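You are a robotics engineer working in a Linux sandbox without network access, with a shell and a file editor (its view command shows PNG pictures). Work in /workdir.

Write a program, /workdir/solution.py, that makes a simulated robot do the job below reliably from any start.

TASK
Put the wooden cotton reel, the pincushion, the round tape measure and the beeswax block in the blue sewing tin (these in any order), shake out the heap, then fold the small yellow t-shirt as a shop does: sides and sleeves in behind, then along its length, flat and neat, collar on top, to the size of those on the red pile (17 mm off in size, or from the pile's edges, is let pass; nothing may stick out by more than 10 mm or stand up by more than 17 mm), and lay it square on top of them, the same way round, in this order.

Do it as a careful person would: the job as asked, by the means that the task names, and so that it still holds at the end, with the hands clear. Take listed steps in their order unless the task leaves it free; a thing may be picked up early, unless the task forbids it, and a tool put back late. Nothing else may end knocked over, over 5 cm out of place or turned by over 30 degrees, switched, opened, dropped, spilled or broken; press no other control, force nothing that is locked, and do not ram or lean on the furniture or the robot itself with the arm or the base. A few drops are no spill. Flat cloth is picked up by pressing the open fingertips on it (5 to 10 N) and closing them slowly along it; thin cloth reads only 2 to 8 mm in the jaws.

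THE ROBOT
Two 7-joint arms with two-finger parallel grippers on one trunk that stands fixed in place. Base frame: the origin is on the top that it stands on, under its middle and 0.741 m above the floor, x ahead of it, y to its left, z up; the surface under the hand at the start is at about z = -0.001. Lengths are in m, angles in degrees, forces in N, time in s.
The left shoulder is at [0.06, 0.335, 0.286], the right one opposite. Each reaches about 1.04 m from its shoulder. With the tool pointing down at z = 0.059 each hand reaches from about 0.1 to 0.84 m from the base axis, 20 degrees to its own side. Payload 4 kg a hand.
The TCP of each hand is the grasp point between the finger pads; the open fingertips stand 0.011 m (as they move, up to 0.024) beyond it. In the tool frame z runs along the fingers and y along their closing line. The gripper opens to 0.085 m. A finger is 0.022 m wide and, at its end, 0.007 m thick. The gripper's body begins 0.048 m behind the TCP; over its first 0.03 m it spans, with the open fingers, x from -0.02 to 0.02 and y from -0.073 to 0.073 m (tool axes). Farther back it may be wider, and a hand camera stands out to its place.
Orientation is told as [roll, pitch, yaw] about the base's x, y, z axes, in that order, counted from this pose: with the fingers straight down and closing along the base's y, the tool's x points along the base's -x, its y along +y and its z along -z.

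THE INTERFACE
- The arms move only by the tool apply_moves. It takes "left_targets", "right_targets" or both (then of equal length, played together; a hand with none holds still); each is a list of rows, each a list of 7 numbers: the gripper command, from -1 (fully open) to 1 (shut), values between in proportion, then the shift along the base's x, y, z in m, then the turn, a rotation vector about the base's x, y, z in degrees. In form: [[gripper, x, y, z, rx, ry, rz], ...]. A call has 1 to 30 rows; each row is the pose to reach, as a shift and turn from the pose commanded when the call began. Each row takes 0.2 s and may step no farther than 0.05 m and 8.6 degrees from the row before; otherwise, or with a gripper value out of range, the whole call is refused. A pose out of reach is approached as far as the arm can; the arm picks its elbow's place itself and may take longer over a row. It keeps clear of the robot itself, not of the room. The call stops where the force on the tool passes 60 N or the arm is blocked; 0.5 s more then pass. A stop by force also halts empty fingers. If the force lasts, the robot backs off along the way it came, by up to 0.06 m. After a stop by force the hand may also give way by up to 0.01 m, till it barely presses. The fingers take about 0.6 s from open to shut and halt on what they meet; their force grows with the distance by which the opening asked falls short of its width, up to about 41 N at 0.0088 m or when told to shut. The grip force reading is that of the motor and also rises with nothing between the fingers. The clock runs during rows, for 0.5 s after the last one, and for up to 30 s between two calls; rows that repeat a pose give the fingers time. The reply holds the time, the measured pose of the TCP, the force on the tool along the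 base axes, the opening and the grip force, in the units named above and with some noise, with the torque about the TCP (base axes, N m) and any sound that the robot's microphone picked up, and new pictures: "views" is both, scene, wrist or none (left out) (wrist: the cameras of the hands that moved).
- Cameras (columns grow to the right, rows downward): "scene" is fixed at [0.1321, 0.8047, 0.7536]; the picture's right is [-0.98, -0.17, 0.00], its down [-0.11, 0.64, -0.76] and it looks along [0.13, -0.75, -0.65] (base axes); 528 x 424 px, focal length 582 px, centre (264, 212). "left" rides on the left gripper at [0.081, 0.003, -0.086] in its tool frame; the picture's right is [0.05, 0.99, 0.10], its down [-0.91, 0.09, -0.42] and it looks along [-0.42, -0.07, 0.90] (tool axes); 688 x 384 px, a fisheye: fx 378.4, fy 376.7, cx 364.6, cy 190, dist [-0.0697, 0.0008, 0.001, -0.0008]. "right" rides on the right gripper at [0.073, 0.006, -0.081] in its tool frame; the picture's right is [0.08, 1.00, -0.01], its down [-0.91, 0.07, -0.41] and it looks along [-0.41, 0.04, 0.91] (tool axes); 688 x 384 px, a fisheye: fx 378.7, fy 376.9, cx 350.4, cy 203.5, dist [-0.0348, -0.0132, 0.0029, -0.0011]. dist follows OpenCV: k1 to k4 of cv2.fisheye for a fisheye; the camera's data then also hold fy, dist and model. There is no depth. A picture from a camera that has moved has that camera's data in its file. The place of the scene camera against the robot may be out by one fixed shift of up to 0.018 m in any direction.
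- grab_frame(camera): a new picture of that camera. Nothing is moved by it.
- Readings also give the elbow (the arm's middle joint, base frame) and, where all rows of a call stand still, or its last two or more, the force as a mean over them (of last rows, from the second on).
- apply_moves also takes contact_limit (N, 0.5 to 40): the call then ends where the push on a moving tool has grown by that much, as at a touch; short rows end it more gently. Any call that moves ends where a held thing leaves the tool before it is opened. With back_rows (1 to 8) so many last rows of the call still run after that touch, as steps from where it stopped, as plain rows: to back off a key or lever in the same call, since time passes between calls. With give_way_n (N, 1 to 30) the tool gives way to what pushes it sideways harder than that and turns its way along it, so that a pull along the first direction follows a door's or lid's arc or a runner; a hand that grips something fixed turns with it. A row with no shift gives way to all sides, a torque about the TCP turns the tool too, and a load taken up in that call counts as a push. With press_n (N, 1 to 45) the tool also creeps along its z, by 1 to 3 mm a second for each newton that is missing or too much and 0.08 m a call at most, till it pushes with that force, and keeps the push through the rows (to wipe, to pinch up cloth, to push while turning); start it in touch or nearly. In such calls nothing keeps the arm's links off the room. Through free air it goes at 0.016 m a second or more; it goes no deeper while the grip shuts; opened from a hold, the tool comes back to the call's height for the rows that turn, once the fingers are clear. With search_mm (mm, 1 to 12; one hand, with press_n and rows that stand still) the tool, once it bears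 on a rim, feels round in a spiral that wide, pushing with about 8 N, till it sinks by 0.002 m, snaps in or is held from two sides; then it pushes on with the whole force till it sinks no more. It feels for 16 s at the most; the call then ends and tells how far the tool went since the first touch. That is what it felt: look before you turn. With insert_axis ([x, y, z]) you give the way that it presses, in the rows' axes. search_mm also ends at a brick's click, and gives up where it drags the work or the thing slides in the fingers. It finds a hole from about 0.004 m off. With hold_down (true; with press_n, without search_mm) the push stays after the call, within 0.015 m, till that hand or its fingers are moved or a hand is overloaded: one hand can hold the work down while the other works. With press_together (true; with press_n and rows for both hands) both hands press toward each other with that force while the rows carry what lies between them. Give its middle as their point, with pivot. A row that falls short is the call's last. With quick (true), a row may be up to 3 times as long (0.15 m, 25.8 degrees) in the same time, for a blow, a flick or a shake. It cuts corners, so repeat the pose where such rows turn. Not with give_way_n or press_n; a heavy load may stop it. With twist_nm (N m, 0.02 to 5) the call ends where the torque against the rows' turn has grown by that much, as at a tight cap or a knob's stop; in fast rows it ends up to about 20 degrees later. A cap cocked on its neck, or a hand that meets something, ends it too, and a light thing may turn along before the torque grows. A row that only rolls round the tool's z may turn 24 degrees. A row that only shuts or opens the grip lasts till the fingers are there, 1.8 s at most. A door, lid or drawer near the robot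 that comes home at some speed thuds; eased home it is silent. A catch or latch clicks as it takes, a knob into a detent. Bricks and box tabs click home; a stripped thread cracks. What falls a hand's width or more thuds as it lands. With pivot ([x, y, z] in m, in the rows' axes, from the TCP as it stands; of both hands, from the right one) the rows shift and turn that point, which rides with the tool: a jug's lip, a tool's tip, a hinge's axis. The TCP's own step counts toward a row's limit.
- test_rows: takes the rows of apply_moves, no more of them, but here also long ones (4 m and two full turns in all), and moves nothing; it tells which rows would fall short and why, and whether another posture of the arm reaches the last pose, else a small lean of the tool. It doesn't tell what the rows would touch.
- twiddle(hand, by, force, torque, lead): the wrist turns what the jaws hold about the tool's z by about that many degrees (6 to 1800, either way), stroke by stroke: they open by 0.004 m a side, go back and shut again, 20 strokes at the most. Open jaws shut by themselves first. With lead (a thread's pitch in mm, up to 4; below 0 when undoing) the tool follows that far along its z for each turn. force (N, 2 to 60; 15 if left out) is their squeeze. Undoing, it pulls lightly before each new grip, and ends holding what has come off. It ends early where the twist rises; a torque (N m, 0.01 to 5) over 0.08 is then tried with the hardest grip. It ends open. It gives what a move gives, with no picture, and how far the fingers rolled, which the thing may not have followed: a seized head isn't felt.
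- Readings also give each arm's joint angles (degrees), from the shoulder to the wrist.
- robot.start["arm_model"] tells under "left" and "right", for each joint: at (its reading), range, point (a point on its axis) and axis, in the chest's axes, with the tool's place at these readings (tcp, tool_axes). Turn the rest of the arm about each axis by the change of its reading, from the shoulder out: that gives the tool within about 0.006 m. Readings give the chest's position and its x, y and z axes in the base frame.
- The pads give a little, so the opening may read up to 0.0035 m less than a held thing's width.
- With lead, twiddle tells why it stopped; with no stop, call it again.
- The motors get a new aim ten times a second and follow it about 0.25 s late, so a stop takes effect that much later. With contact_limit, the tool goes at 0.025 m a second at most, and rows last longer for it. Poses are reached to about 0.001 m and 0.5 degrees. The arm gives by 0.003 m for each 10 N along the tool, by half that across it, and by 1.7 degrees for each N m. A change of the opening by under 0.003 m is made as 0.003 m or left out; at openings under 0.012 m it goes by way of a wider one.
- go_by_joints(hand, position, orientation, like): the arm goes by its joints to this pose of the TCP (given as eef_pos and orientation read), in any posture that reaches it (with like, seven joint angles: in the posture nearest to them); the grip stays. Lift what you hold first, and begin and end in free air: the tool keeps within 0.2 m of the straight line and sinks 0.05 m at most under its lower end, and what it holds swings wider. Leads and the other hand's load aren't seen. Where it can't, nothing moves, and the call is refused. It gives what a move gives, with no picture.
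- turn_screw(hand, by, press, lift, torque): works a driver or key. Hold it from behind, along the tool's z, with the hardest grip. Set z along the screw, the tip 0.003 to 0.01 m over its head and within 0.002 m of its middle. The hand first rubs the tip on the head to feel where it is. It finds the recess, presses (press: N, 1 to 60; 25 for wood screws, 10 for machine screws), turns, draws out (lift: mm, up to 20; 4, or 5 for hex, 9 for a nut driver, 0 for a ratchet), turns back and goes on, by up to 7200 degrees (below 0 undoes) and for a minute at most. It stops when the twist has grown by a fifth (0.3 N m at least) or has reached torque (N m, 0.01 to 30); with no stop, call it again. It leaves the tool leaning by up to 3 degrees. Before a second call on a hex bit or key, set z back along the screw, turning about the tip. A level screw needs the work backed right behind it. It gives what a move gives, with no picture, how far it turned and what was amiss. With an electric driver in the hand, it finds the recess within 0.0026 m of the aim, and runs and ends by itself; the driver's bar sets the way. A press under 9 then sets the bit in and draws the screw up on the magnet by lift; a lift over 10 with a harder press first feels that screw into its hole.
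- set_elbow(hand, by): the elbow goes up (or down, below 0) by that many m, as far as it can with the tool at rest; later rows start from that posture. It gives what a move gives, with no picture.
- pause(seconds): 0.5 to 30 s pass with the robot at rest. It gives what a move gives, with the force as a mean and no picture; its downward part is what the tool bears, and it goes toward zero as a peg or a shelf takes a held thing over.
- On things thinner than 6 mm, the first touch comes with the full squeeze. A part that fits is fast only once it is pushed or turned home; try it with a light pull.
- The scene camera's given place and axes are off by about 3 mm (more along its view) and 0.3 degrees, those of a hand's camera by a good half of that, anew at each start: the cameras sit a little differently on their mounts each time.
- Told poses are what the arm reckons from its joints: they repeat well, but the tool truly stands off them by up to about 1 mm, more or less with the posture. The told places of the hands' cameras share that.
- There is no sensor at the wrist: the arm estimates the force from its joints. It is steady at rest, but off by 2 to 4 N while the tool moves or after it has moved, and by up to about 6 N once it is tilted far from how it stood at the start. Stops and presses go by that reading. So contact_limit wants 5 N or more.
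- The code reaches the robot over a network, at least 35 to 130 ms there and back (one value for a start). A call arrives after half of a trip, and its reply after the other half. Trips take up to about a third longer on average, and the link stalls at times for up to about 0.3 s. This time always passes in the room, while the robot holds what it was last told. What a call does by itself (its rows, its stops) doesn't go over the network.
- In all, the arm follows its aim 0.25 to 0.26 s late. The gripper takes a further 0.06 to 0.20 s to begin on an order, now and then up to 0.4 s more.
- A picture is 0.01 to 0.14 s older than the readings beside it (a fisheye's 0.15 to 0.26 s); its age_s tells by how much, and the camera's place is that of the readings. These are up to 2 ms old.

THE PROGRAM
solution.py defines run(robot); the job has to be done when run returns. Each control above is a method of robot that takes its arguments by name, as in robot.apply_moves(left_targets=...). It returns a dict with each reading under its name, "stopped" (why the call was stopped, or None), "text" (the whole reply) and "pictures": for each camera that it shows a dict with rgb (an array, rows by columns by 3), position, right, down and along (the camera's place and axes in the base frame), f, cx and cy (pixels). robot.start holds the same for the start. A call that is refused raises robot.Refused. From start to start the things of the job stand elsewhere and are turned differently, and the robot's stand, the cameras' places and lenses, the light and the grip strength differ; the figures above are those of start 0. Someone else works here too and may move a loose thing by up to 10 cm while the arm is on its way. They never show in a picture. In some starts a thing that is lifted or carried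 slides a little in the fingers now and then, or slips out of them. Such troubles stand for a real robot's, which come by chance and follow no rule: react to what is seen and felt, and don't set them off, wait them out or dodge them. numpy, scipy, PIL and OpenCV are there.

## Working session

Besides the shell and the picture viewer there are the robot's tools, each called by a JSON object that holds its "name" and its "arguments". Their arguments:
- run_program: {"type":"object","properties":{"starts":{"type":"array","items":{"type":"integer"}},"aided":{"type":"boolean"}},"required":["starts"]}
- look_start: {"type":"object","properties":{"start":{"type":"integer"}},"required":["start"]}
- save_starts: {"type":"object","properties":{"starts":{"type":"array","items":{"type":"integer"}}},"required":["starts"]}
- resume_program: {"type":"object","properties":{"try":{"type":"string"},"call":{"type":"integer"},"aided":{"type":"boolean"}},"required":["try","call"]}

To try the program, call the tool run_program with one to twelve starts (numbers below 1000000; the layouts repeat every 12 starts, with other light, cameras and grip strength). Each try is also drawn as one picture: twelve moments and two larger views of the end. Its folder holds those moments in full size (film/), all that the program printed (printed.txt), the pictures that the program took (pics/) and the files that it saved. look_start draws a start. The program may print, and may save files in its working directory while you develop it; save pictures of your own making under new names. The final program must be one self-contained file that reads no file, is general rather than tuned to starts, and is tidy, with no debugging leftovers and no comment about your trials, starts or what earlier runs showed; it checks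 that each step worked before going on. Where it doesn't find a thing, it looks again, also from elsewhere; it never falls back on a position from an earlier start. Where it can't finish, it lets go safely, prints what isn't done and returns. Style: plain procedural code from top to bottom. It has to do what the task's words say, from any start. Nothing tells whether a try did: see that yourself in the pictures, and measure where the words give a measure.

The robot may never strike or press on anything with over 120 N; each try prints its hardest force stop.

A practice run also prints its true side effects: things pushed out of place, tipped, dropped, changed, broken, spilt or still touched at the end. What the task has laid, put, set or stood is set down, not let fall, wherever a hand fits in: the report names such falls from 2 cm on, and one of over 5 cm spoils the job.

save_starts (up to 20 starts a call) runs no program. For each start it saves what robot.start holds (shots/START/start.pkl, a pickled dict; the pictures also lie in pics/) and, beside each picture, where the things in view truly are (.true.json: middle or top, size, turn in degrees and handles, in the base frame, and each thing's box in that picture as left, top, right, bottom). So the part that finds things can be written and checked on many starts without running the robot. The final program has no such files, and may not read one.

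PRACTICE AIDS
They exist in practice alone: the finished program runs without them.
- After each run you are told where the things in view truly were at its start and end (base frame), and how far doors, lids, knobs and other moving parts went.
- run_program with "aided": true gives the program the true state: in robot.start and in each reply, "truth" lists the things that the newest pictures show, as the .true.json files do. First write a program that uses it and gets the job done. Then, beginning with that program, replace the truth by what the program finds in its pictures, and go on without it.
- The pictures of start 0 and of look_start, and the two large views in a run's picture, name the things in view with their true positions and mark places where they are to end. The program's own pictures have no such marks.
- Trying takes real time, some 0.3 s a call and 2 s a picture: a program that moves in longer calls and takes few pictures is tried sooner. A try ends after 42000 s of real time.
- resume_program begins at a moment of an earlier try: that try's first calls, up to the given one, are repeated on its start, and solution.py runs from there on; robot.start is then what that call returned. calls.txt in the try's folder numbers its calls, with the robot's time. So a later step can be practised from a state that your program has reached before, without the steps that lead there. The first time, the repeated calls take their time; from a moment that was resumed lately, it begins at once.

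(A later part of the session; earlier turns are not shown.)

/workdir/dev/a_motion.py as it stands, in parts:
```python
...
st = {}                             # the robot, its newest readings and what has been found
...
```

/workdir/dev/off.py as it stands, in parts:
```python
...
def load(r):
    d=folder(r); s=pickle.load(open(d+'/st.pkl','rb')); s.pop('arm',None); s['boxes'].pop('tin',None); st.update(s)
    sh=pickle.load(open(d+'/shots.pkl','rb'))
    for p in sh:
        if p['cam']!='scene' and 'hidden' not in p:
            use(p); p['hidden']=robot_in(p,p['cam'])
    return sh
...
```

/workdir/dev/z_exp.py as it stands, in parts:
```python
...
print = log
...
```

View /workdir/pics/a.png

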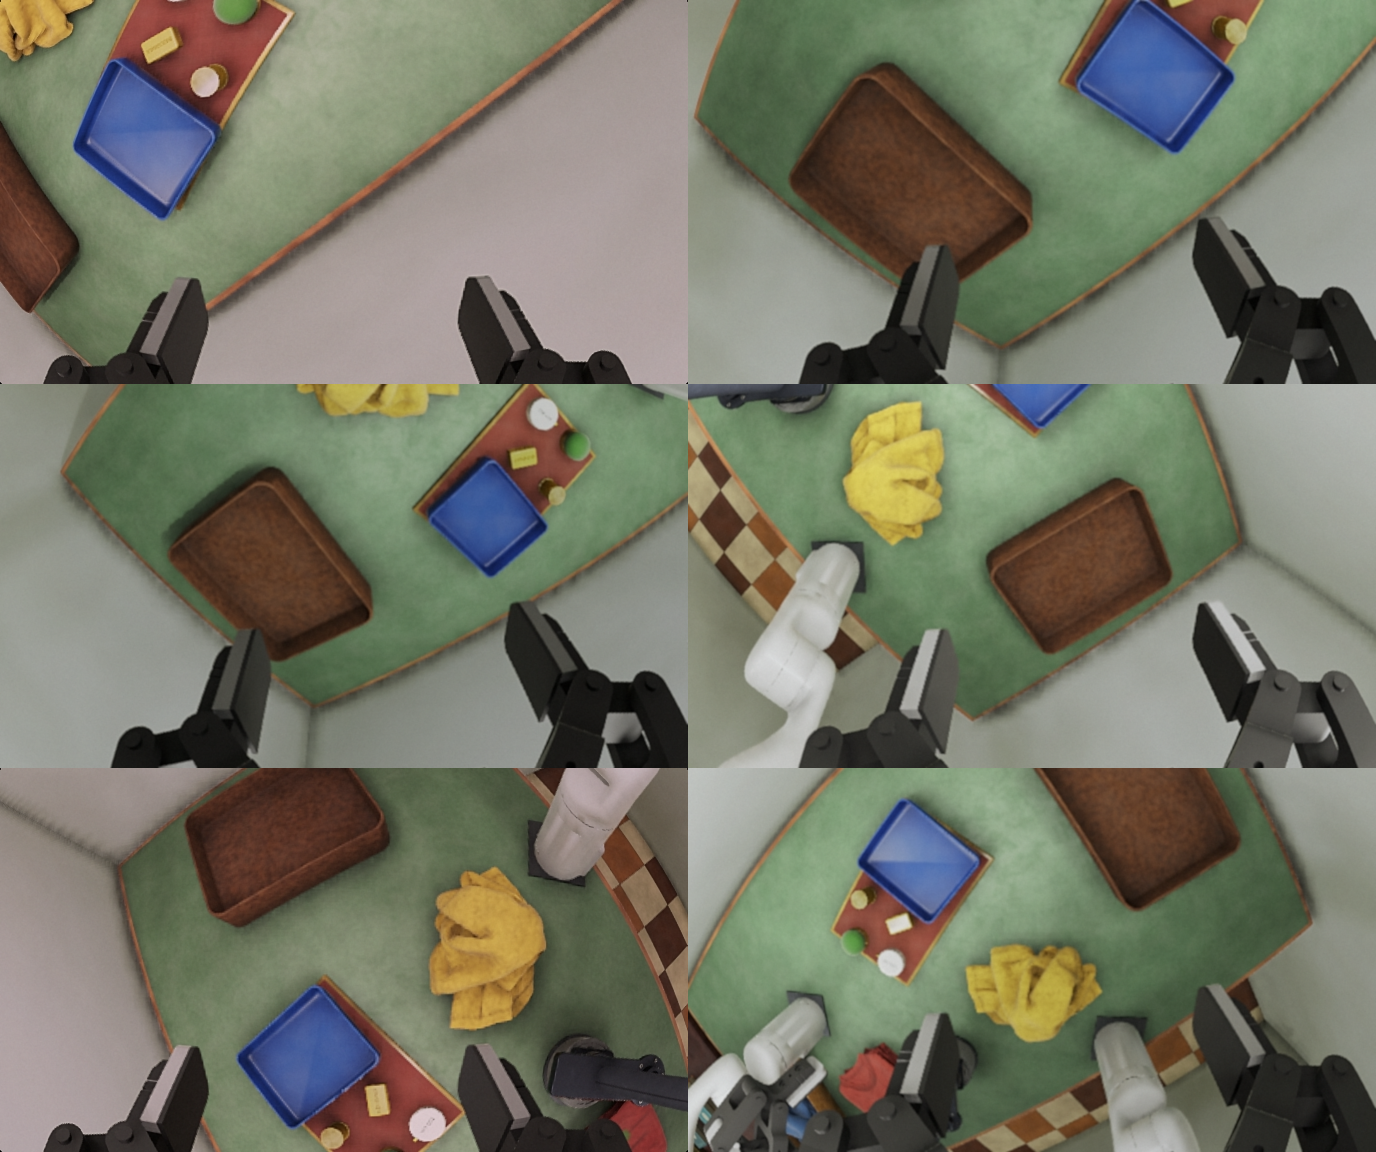

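```bash
cd /workdir; cat dev/ed.py; python3 - <<'E'
import pickle,glob
for d in sorted(glob.glob('runs/04[23]_*')):
    try: s=pickle.load(open(d+'/st.pkl','rb')); print(d[5:], s['table'].round(3), end=' | ')
    except Exception as e: pass
E
cat dev/d_things.py
```

```text
def sub(f,a,b):
    f='/workdir/dev/'+f+'.py'; s=open(f).read(); assert a in s,(f,a); open(f,'w').write(s.replace(a,b))
def cut(f,a,b,new):
    f='/workdir/dev/'+f+'.py'; s=open(f).read(); i=s.index(a); j=s.index(b,i) if b else len(s); open(f,'w').write(s[:i]+new+s[j:])
042_start0 [  0.783  -0.317 100.75 ] | 042_start1 [ 0.742 -0.427 91.25 ] | 042_start10 [ 0.63  -0.531 83.5  ] | 042_start11 [  0.889  -0.316 123.5  ] | 042_start2 [ 0.725 -0.419 93.   ] | 042_start3 [ 0.707 -0.499 87.5  ] | 042_start4 [ 0.699 -1.022 89.   ] | 042_start5 [ 0.626 -0.524 80.75 ] | 042_start6 [ 0.694 -0.457 88.   ] | 042_start7 [  0.932  -0.247 129.   ] | 042_start8 [ 0.571 -0.68  75.75 ] | 042_start9 [  0.751  -0.312 101.25 ] | 043_start12 [  0.769  -0.322 100.25 ] | 043_start13 [ 0.747 -0.427 91.25 ] | 043_start14 [ 0.729 -0.415 93.   ] | 043_start15 [ 0.692 -0.501 86.5  ] | 043_start16 [ 0.697 -1.024 89.   ] | 043_start17 [ 0.619 -0.542 80.25 ] | 043_start18 [ 0.697 -0.459 88.   ] | 043_start20 [ 0.57  -0.674 76.   ] | 043_start21 [  0.749  -0.31  101.   ] | 043_start22 [ 0.629 -0.525 83.5  ] | 043_start23 [  0.895  -0.311 124.   ] | 043_start43 [  0.932  -0.244 129.25 ] | 

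# ---------------------------------------------------------------- the tin and the small things

SLOTS = {'pincushion': (-0.031, 0.031), 'tape measure': (-0.03, -0.031), 'reel': (0.037, 0.033), 'beeswax': (0.037, -0.03)}


def in_tin(frame):
    return beside(st['tin'], TIN, frame) < -0.01


def locate(pictures, name, near, reach, but=()):
    """The frame of a thing that stands on the table, on the board or in the tin; None if it is not seen."""
    frame, score = find(pictures, name, near, reach, level(near), but)
    frame, score = find(pictures, name, frame, 0.012, level(frame) + (TIN_FLOOR if name != 'tin' and in_tin(frame) else 0), but)
    return frame if score > SURE else None


def place_tin(pictures, near, reach):
    """Note where the pictures show the tin; False if they don't."""
    frame = locate(pictures, 'tin', near, reach)
    if frame is not None:
        st['tin'] = np.r_[frame[:2], st['tin'][2] + wrap(frame[2] - st['tin'][2], 180)]
    return frame is not None


def see_tin(near):
    """Look at the tin, searching more widely if need be, and give the pictures."""
    for reach, heights in ((0.14, (0.36, 0.42)), (0.3, (0.45, 0.55)), (0.6, (0.55, 0.62))):
        pictures = view(patch(near, (-reach, -0.8 * reach), (reach, 0.8 * reach), 0.02), heights, enough=0.9)
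        if place_tin(pictures, near, reach + 0.06):
            return pictures
    raise Failed('the tin is not to be seen')


def see_things():
    """Find the board, the tin and the four small things anew."""
    pictures, st['things'] = see_tin(st['board']), {}
    frame, score = find(pictures, 'board', st['board'], 0.11)
    if score > SURE:
        st['board'] = frame
    for reach in (0.24, 0.3, 0.5):
        for name in (name for name in reversed(SIZES) if name not in st['things']):
            frame = locate(pictures, name, st['board'], reach, [(frame, SIZES[other]) for other, frame in st['things'].items()])
            if frame is not None:
                st['things'][name] = frame
        if len(st['things']) == len(SIZES):
            return
        pictures = view(patch(st['board'], (-reach, -reach), (reach, reach), 0.02), (0.45, 0.55), most=3)
    raise Failed('not to be seen: ' + ', '.join(name for name in SIZES if name not in st['things']))


def finger_room(name, closing, gap):
    """How near the open fingers come to the tin and to the other things."""
    fingers = out_of(np.r_[st['things'][name][:2], closing], [(x * (gap / 2 + 0.006), y) for x in (-1, 1) for y in (-0.007, 0.007)])
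    gaps = [beside(st['tin'], TIN, fingers) - 0.003]
    gaps += [length(fingers[:, :2] - frame[:2]) - SIZES[other][0] / 2 for other, frame in st['things'].items() if other != name]
    return np.min(gaps) - 0.007


def plan_lift(start, end, closings, lift, lean=0):
    """A plan to go down to one place and over to another, with the closing line's bearing at each."""
    first, second = (tool(closing + 90, lean, closing + 90) for closing in closings)
    top = max(start[2], end[2]) + lift
    path = [(start + 0.145 * UP, first, 16), (start + 0.06 * UP, first, 8), (start, first, 0), (np.r_[start[:2], top], first, 0),
            (np.r_[end[:2], top], second, 0), (end, second, 0)]
    return dearer(cheapest(plan_either_way({hand: path}, st['gap'][hand]) for hand in HANDS), abs(lean))


def take_over(best, gap, least):
    """Grip, carry and set down as planned, unless the jaws hold less than `least`."""
    begin(best)
    (hand, path), = best['path'].items()
    if move({hand: [(*path[1], gap)]}) and move({hand: [path[2]]}, contact_limit=10):
        move({hand: [(None, None, 0.0)]})
        if jaw(hand) > least and move({hand: path[3:-1]}, pace=0.02) and jaw(hand) > least:
            move({hand: path[-1:]}, contact_limit=8)
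    move({hand: [(None, None, gap)]})
    carry({hand: [(pose(hand)[0] + up * UP, pose(hand)[1], slack) for up, slack in ((0.06, 8), (0.14, 25))]})


def choose_grip(name, misses):
    """The closing line's bearing and the opening that leave the fingers most room; another one after each miss."""
    yaw, (long, wide, _) = st['things'][name][2], SIZES[name]
    grips = [(yaw + 90, wide + 0.014), (yaw, long + 0.012)]
    if long == wide:
        grips = [(st['tin'][2] + angle, wide + 0.014) for angle in sorted(range(-75, 91, 15), key=abs)]
    return sorted(grips, key=lambda grip: -min(finger_room(name, *grip), 0.008))[misses % len(grips)]


def plan_into_tin(name, closing):
    frame, high = st['things'][name], SIZES[name][2]
    slots = out_of(st['tin'], np.array([(1, 1), (1, -1), (-1, 1), (-1, -1)]) * SLOTS[name], level(st['tin']) + TIN_FLOOR)
    slot = max(slots, key=lambda slot: min([0.055] + [length(slot[:2] - other[:2]) for other in st['things'].values() if in_tin(other)]))
    above = (0.002 if high < 0.03 else 0.006) * UP
    return plan_lift(at(frame, level(frame)) + above, slot + above, (closing, closing + wrap(st['tin'][2] - closing, 180)), 0.048)


def put_in_tin(name, closing, gap):
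    """Go above a thing, see whether it is still there, and carry it to a free quarter of the tin."""
    best = plan_into_tin(name, closing)
    begin(best)
    frame = locate([look(*best['path'])], name, st['things'][name], 0.012)
    if frame is not None:
        st['things'][name] = frame
        take_over(plan_into_tin(name, closing), gap, 0.01)


def fill_tin():
    tried = []
    for _ in range(16):
        see_things()
        outside = [name for name in SIZES if not in_tin(st['things'][name])]
        if not outside:
            return
        name = min(outside, key=tried.count)
        put_in_tin(name, *choose_grip(name, tried.count(name)))
        tried.append(name)
    raise Failed('not in the tin: ' + ', '.join(outside))


def plan_tin(start, goal):
    """A plan to carry the tin by one of its short walls."""
    walls = [[out_of(frame, (end * (TIN[0] / 2 + 0.001), 0), level(frame) + 0.011) for frame in (start, goal)] for end in (1, -1)]
    return cheapest((cheapest(plan_lift(*wall, (start[2], goal[2]), 0.018, lean) for wall in walls) for lean in (0, 18, -18)), 30)


def move_tin(goal):
    st['boxes'].pop('tin', None)
    for _ in range(5):
        best = plan_tin(st['tin'], goal)
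        begin(best)
        if place_tin([look(*best['path'])], st['tin'], 0.015):
            take_over(plan_tin(st['tin'], goal), 0.024, -1)
            see_tin(min(st['tin'], goal, key=lambda frame: length(into(frame, pose(*best['path'])[0]))))
        else:
            see_tin(st['tin'])
        if length(st['tin'][:2] - goal[:2]) < 0.015 and abs(st['tin'][2] - goal[2]) < 10:
            st['boxes']['tin'] = (st['tin'], (*TIN[:2], level(st['tin']) + TIN_FULL))
            return
    raise Failed('the tin does not get to its place')
```

```bash
cd /workdir; cat dev/e_cloth.py
```

```text
# ---------------------------------------------------------------- handling cloth

SIDE = {'left': 1, 'right': -1}
WIDTH = 0.173                       # of the folded shirt
DIAGONAL = 0.455                    # from a held sleeve to the held far corner of the hem

# The shirt's outline on the folding place: laid down by a sleeve and the far corner of the hem, and lying open.
ACROSS = np.array([(-124, 262), (-146, 184), (-110, 160), (-130, -236), (-112, -252), (-54, -184), (76, -100), (96, -142),
                   (172, -130), (180, -26), (154, 102), (86, 190), (-20, 240)]) / 1000
OPEN = np.array([(-200, -160), (45, -162), (35, -200), (110, -245), (175, -175), (222, -55), (222, 55), (175, 175),
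                 (110, 245), (35, 200), (45, 162), (-200, 160)]) / 1000
STRIP = np.clip(OPEN, [-1, -WIDTH / 2], [1, WIDTH / 2])


def cloth_map(pictures, frame, height):
    """Where the pictures show yellow cloth round a frame, and where they show the table at all."""
    yellow, known = from_above(pictures, yellowness, frame, REACH, height)
    yellow *= free_room(out_of(frame, grid(REACH, CELL)), but='pile') > 0
    return cv2.morphologyEx((yellow > 0.22).astype(np.uint8), cv2.MORPH_OPEN, disc(3)), known


def see_cloth(frame, points, height=0.004, heights=(0.42, 0.52, 0.6), rounds=3, steep=1):
    """The outline of the yellow cloth in a frame, from pictures of these points and of where it goes on beyond them."""
    pictures = []
    for _ in range(rounds):
        pictures += view(points, heights, enough=0.95, steep=steep)
        st['pictures'], (st['cloth'], known) = pictures, cloth_map(pictures, frame, height)
        outline = outline_of(st['cloth'])
        if outline is None or area(outline) < 0.002:
            outline, points = None, patch(frame, (-0.3, -0.3), (0.3, 0.3))
            continue
        unseen = ~known & (cv2.dilate(filled(outline).astype(np.uint8), disc(3)) > 0)
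        if unseen.sum() < 25:
            break
        points = out_of(frame, grid(REACH, CELL)[~known & (cv2.dilate(unseen.astype(np.uint8), disc(15)) > 0)][::20], height)
    if outline is None:
        raise Failed('the yellow shirt is not to be seen')
    return outline


def print_shows(outline):
    """Whether the newest map shows the shirt's print, which is on its front."""
    inner = cv2.erode(filled(outline).astype(np.uint8), disc(15))
    return (inner > st['cloth']).sum() * CELL ** 2 > 0.0006


def walk(outline, index, distance):
    """The place on an outline that lies this far on from one of its points, and the way out there."""
    smooth = ndimage.gaussian_filter1d(np.roll(outline, -index, 0), 3, axis=0, mode='wrap')
    run = np.cumsum(length(np.diff(smooth, axis=0, prepend=smooth[:1])))
    k = np.abs(run - distance % run[-1]).argmin()
    along = unit(smooth[(k + 10) % len(smooth)] - smooth[k - 10])
    return smooth[k], np.array([along[1], -along[0]])


def footing(place, out, cloth, inner=0.0, outer=0.04):
    """The nearest place on the cloth from which the fingers, so far in and out of it, stand on one level."""
    shifts = lattice((-0.036, -0.036), (0.036, 0.036), 19)
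    under = placed(np.insert(place[:2] + shifts, 2, out, axis=1), lattice((-inner - 0.011, -0.015), (outer + 0.011, 0.015)))
    steps = sum(np.ptp(np.sign(beside(st[name], size, under)), axis=1) for name, size in (('board', BOARD), ('pile', PILE)))
    depths = np.array([cv2.pointPolygonTest(cloth[:, :2].astype(np.float32), point, True) for point in place[:2] + shifts])
    return place + np.r_[shifts[(length(shifts) + 0.1 * steps + (depths < np.clip(depths[len(depths) // 2], 0.011, 0.016))).argmin()], 0]


def plan_pinch(spots, then={}, gap=0.04, sweep=1.0):
    """A plan to pinch up cloth at spots (place, bearing of the outer finger) and go on by the waypoints `then`.

    With a sweep of 1 the inner finger stays at the place while the outer one comes to it.
    """
    paths, shifts = {}, {}
    for hand, (place, out) in spots.items():
        shifts[hand], axes = sweep * gap / 2 * heading(out), tool(out + 90)
        middle = place + shifts[hand]
        middle[2] += level(patch(np.r_[middle[:2], out], (-gap / 2 - 0.008, -0.012), (gap / 2 + 0.008, 0.012)))
        paths[hand] = [(middle + up * UP, axes, slack) for up, slack in ((0.13, 46), (0.05, -35), (0, -35))] + then.get(hand, [])
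    return dict(plan_either_way(paths, gap), gap=gap, shifts=shifts)


def pinch(best):
    """Pinch as planned, a little farther in where the jaws stay empty, and give the waypoints that are to follow."""
    begin(best)
    empty, middle = best['path'], np.mean([path[2][0] for path in best['path'].values()], 0)
    for deeper in (0, 0.4, 0.8):
        inward = {hand: deeper * (0.025 * unit(middle - path[2][0]) - best['shifts'][hand]) for hand, path in empty.items()}
        move({hand: [(path[1][0] + inward[hand], path[1][1], best['gap'])] for hand, path in empty.items()})
        move({hand: [(path[2][0] + inward[hand] + 0.008 * UP, path[2][1])] for hand, path in empty.items()}, contact_limit=12)
        parts = np.r_[np.zeros(5), np.linspace(0, 1, 7)]
        rows = {hand + '_targets': [[grip_value(best['gap'] * (1 - part)), *(-part * best['shifts'][hand]), 0, 0, 0] for part in parts]
                for hand in empty}
        command('apply_moves', **rows, press_n=8)
        st['gap'].update(dict.fromkeys(empty, 0.0))
        empty = {hand: path for hand, path in empty.items() if jaw(hand) < 0.0008}
        expect(all(jaw(hand) < 0.017 for hand in best['path']), 'the fingers hold more than cloth')
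        if not empty:
            return {hand: path[3:] for hand, path in best['path'].items()}
        move({hand: [(pose(hand)[0] + 0.012 * UP,), (None, None, 0.025)] for hand in empty})
    raise Failed('the fingers find no cloth')


def kept(moved):
    if not moved:
        raise Failed('the cloth left a hand')


def release():
    """Lower whatever the hands hold, from high up toward the folding place, open them and go clear."""
    hands = [hand for hand in HANDS if holds(hand)]
    heights = {hand: pose(hand)[0][2] - st['table_z'] - level(pose(hand)[0]) for hand in hands}
    if max(heights.values(), default=0) > 0.05:
        lows = {hand: pose(hand)[0] + 0.5 * (heights[hand] > 0.2) * (at(st['place']) - pose(hand)[0]) for hand in hands}
        with contextlib.suppress(Failed):
            carry({hand: [(at(low, level(low) + 0.05), upright(hand), 86)] for hand, low in lows.items()})
    if hands:
        with contextlib.suppress(Failed):
            move({hand: [(None, None, 0.035)] for hand in hands})
            carry({hand: [(pose(hand)[0] + 0.12 * UP, upright(hand), 46)] for hand in hands})


def abreast(frame, width, stations, axes):
    """Waypoints for both hands side by side over a frame: (forward, height, lean allowed) each."""
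    return {hand: [(out_of(frame, (x, SIDE[hand] * width / 2), height), axes[hand], slack) for x, height, slack in stations]
            for hand in HANDS}


def shake():
    swing = 0.035 * heading(st['place'][2])
    paths = {hand: [(pose(hand)[0] + f * swing, upright(hand), 60) for f in (1, 1, -1, -1, 1, 1, 0)] for hand in HANDS}
    kept(carry(paths, pace=0.1, rest=3, quick=True))


def plan_tip(hand, frame, outline, tip, deep, closings, then=((0.0, 0.37, 60), (0.17, 0.29, 60), (-0.11, 0.04, 46))):
    """A plan to pinch the cloth a little way in from a tip of its outline, with the closing line turned from it by one of some angles."""
    inward = unit(outline[length(outline - tip) < 0.05].mean(0) - tip)
    place, cloth, gap = out_of(frame, tip + deep * inward), out_of(frame, outline), 0.02 + deep
    return cheapest((plan_pinch({hand: (footing(place, closing, cloth, gap / 2, gap / 2), closing)},
                                abreast(st['across'], DIAGONAL, then, dict.fromkeys(HANDS, tool(closing + 90))), gap, sweep=0)
                     for closing in frame[2] + bearing(inward) + np.array(closings)), BARRED)


def far_corner(frame, outline, way):
    """The corner of an outline that lies farthest toward a bearing."""
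    along, across = into(np.r_[outline.mean(0), way - frame[2]], outline).T
    return outline[(along + 0.35 * np.abs(across)).argmax()]


def take_tip(frame, outline, tip):
    """Take a tip of the cloth with the left hand; where that is out of its reach, the right hand draws it nearer first."""
    deep, closings = 0.035 if level(out_of(frame, outline)) == PILE[2] else 0.018, (0, 45, -45, 90)
    best = plan_tip('left', frame, outline, tip, deep, closings)
    if best['cost'] >= BARRED:
        pinch(plan_tip('right', frame, outline, tip, deep, closings, then=()))
        frame, (start, _), axes = shifted(st['place'], 0.15, 0.2), pose('right'), upright('right')
        carry({'right': [(start + 0.08 * UP, axes, 60), (at(frame, 0.06), axes, 60)]})
        release()
        outline = see_cloth(frame, patch(frame, (-0.12, -0.12), (0.12, 0.12)), 0.01, rounds=1)
        best = plan_tip('left', frame, outline, far_corner(frame, outline, bearing(at(frame) - start)), 0.018, closings)
    pinch(best)


def take_tail():
    """Let the shirt hang from the left hand, lay its lowest part on the table and take its tip with the right hand."""
    place, axes = st['place'], upright('left')
    path = [(pose('left')[0] + 0.1 * UP, axes, 46), (out_of(place, (-0.07, -0.1), 0.57), axes, 86),
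            (out_of(place, (-0.08, -0.12), 0.52), axes, 86), (out_of(place, (0.06, 0.24), 0.24), axes, 60)]
    make_way('right', arm_balls('left', plan({'left': path}, True)['q']['left']).reshape(-1, 4))
    kept(carry({'left': path[:2]}, rest=2))
    kept(carry({'left': path[2:]}))
    frame = shifted(np.r_[path[3][0][:2], bearing(path[2][0] - path[3][0])], 0.3)
    outline = see_cloth(frame, patch(frame, (-0.06, -0.13), (0.14, 0.13)), heights=(0.33, 0.42), rounds=1)
    tip = outline[(length(outline - [-0.3, 0]) - 0.35 * outline[:, 1]).argmax()]
    pinch(plan_tip('right', frame, outline, tip, 0.03, (90, 55, 125, 20)))


def lay_across():
    """Stretch the shirt between the hands, shake it out, lay it down and give its outline."""
    axes = {hand: upright(hand) for hand in HANDS}
    raised = abreast(st['across'], DIAGONAL, [(0.0, 0.37, 60)], axes)
    kept(carry({hand: [(pose(hand)[0] + 0.06 * UP, axes[hand], 46)] + raised[hand] for hand in HANDS}))
    shake()
    carry(abreast(st['across'], DIAGONAL - 0.01, [(0.17, 0.31, 60), (0.17, 0.27, 60), (-0.11, 0.02, 35)], axes))
    release()
    return see_cloth(st['across'], patch(st['across'], (-0.1, -0.2), (0.2, 0.2)), 0.008, rounds=2)


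def plan_shoulders(outline):
    """A plan to take the shoulders of a shirt that lies across, let it hang and lay it open."""
    place, spots = st['across'], {}
    cuff = (into(best_fit(outline, ACROSS, 24), outline) @ [0.8, -0.6]).argmax()
    for hand in HANDS:
        point, out = walk(outline, cuff, 0.29 + SIDE[hand] * (0.072 + P['wide'][hand]))
        ways = [(footing(out_of(place, point - 0.028 * out), way, out_of(place, outline)), way)
                for way in place[2] + bearing(out) + np.array([0, 25, -25, 45, -45])]
        spots[hand] = cheapest((dict(plan_pinch({hand: way}), way=way) for way in ways), 15)['way']
    stations = [(0.03, 0.15, 60), (-0.1, 0.42, 60), *[(-0.23, 0.41, 60)] * 3, (-0.22, 0.36, 60), (-0.12, 0.3, 60), (0.15, 0.06, 46), (0.165, 0.008, 35)]
    return plan_pinch(spots, abreast(shifted(st['place'], 0, 0.01), 0.12 + 0.9 * sum(P['wide'].values()), stations, dict.fromkeys(HANDS, tool(place[2] + 90))))


def edge(outline, xs, side):
    """How far an outline reaches to one side at these places along it."""
    level = np.abs(outline[:, 0] - np.asarray(xs)[..., None]) < 1.5 * CELL
    return side * np.where(level, side * outline[:, 1], -1).max(-1)


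def lined_up(frame, outline):
    """A frame along the shirt's middle with its origin half a shirt from the hem, and the outline in it."""
    for _ in range(3):
        hem = np.median(edge(outline[:, ::-1], np.linspace(-0.06, 0.06, 7), -1))
        xs = hem + np.linspace(0.06, 0.18, 7)
        slope, offset = np.polyfit(xs, (edge(outline, xs, 1) + edge(outline, xs, -1)) / 2, 1)
        shift = np.array([hem + 0.2, offset + slope * (hem + 0.2), np.degrees(np.arctan(slope))])
        frame, outline = shifted(frame, *shift), into(shift, outline)
    return frame, outline


def arc(start, reach, skew, out, end, lean, aside):
    """Waypoints that turn held cloth over a line `reach` inward of it, leave it `end` above the surface and go clear."""
    line, path = start - reach * heading(out), []
    end += level(patch(np.r_[line[:2], out], (-reach - 0.03, -0.02), (-reach + 0.03, 0.02)))
    for angle in range(30, 181, 30):
        part = angle / 180
        across, up, _ = [reach - 0.004 * part, reach, 0] * heading(angle)
        path.append((line + across * heading(out) + (0.003 + 0.85 * up + end * part) * UP + min(1, 2 * part) * aside,
                     tool(out + 90 + skew * (1 - P['mirror'] * part), lean * max(0, 1.5 * part - 0.5), out), 46))
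    away = path[-1][0] - 0.03 * heading(out)
    return path + [(away + up * UP, *path[-1][1:]) for up in (0.02, 0.1)]


def plan_fold(cloth, grips, out, end, gap, lean, stretch=0.0):
    """A plan to pinch cloth at two grips (place, distance from the fold, skew of the jaws) and fold it over."""
    places = [footing(place, out + skew, cloth, outer=gap) for place, _, skew in grips]
    grips = [(place, reach + (place - wanted) @ heading(out), skew) for place, (wanted, reach, skew) in zip(places, grips)]
    middle = (grips[0][0] + grips[1][0]) / 2
    order = sorted((HANDS, HANDS[::-1]), key=lambda hands: sum(length(grip[0] - shoulder(hand)) ** 2 for hand, grip in zip(hands, grips)))
    return cheapest((plan_pinch({hand: (place, out + skew) for hand, (place, _, skew) in zip(hands, grips)},
                                {hand: arc(*grip, out, end, lean, stretch * unit(grip[0] - middle)) for hand, grip in zip(hands, grips)}, gap)
                     for hands in order), 20)


def plan_side(frame, outline, side, line):
    """A plan to fold a side in by its hem and its sleeve."""
    sleeve = np.arange(0.03, 0.14, 0.004)
    cuff = sleeve[(ndimage.uniform_filter1d(side * edge(outline, sleeve, side), 7) + P['high'] * sleeve).argmax()]

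    hem = np.median(edge(outline[:, ::-1], side * np.linspace(0.1, 0.13, 5), -1))

    def grip(x, deep, more, skew=0):
        y = edge(outline, max(x, hem + 0.035), side) - side * deep
        return out_of(frame, (x, y)), side * (y - line) + more, side * skew

    return cheapest((plan_fold(out_of(frame, outline), [grip(hem + 0.04 - skew / 4000, 0.024, P['more'][0], skew), grip(cuff, deep, P['more'][1])], frame[2] + 90 * side, 0.012, 0.04, 30)
                     for skew, deep in ((0, 0.024), (35, 0.024), (0, 0.045), (55, 0.024), (80, 0.024), (35, 0.06))), 60)


def plan_length(frame, outline):
    """A plan to fold the collar end over the hem end by the shoulders."""
    xs = np.r_[-0.17:-0.08:0.02, 0.08:0.17:0.02]
    slope, offset = np.polyfit(xs, (edge(outline, xs, 1) + edge(outline, xs, -1)) / 2, 1)
    shift = np.array([0, offset, np.degrees(np.arctan(slope))])
    frame, outline, ys = shifted(frame, *shift), into(shift, outline), np.array(P['ys'])
    xs, line = edge(outline[:, ::-1], ys, 1), outline[:, 0].max() - PILE[0] + 0.003
    return cheapest((plan_fold(out_of(frame, outline), [(out_of(frame, (x, y), 0.003), x - line, skew) for x, y, skew in zip(xs - deep, ys, skews)],
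                               frame[2], 0.015, gap, 10, P['stretch'])
                     for skews in ((0, 0), (0, 35), (-35, 0)) for deep, gap in ((P['deep'], P['deep'] + 0.01), (0.035, 0.036))), 60)


def lead_cloth(best):
    """Pinch cloth, lead it as planned and take the last two steps with open fingers."""
    then = pinch(best)
    kept(follow({hand: path[:-2] for hand, path in then.items()}, 0.03))
    move({hand: [(None, None, 0.025)] for hand in then})
    follow({hand: path[-2:] for hand, path in then.items()}, 0.02)


def packet_of(frame, outline):
    """The frame of a folded shirt (x toward the collar, as about in the given frame) and the outline in it."""
    for _ in range(3):
        middle = (outline.min(0) + outline.max(0)) / 2
        xs, ys = middle[0] + np.linspace(-0.085, 0.05, 12), middle[1] + np.linspace(-0.07, 0.07, 12)
        left, right, fold = edge(outline, xs, 1), edge(outline, xs, -1), edge(outline[:, ::-1], ys, -1)
        slope = (np.polyfit(xs, left, 1)[0] + np.polyfit(xs, right, 1)[0] - np.polyfit(ys, fold, 1)[0]) / 3
        shift = np.array([(np.median(fold) + outline[:, 0].max()) / 2, np.median(left + right) / 2, np.degrees(np.arctan(slope))])
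        frame, outline = shifted(frame, *shift), into(shift, outline)
    return frame, outline
```

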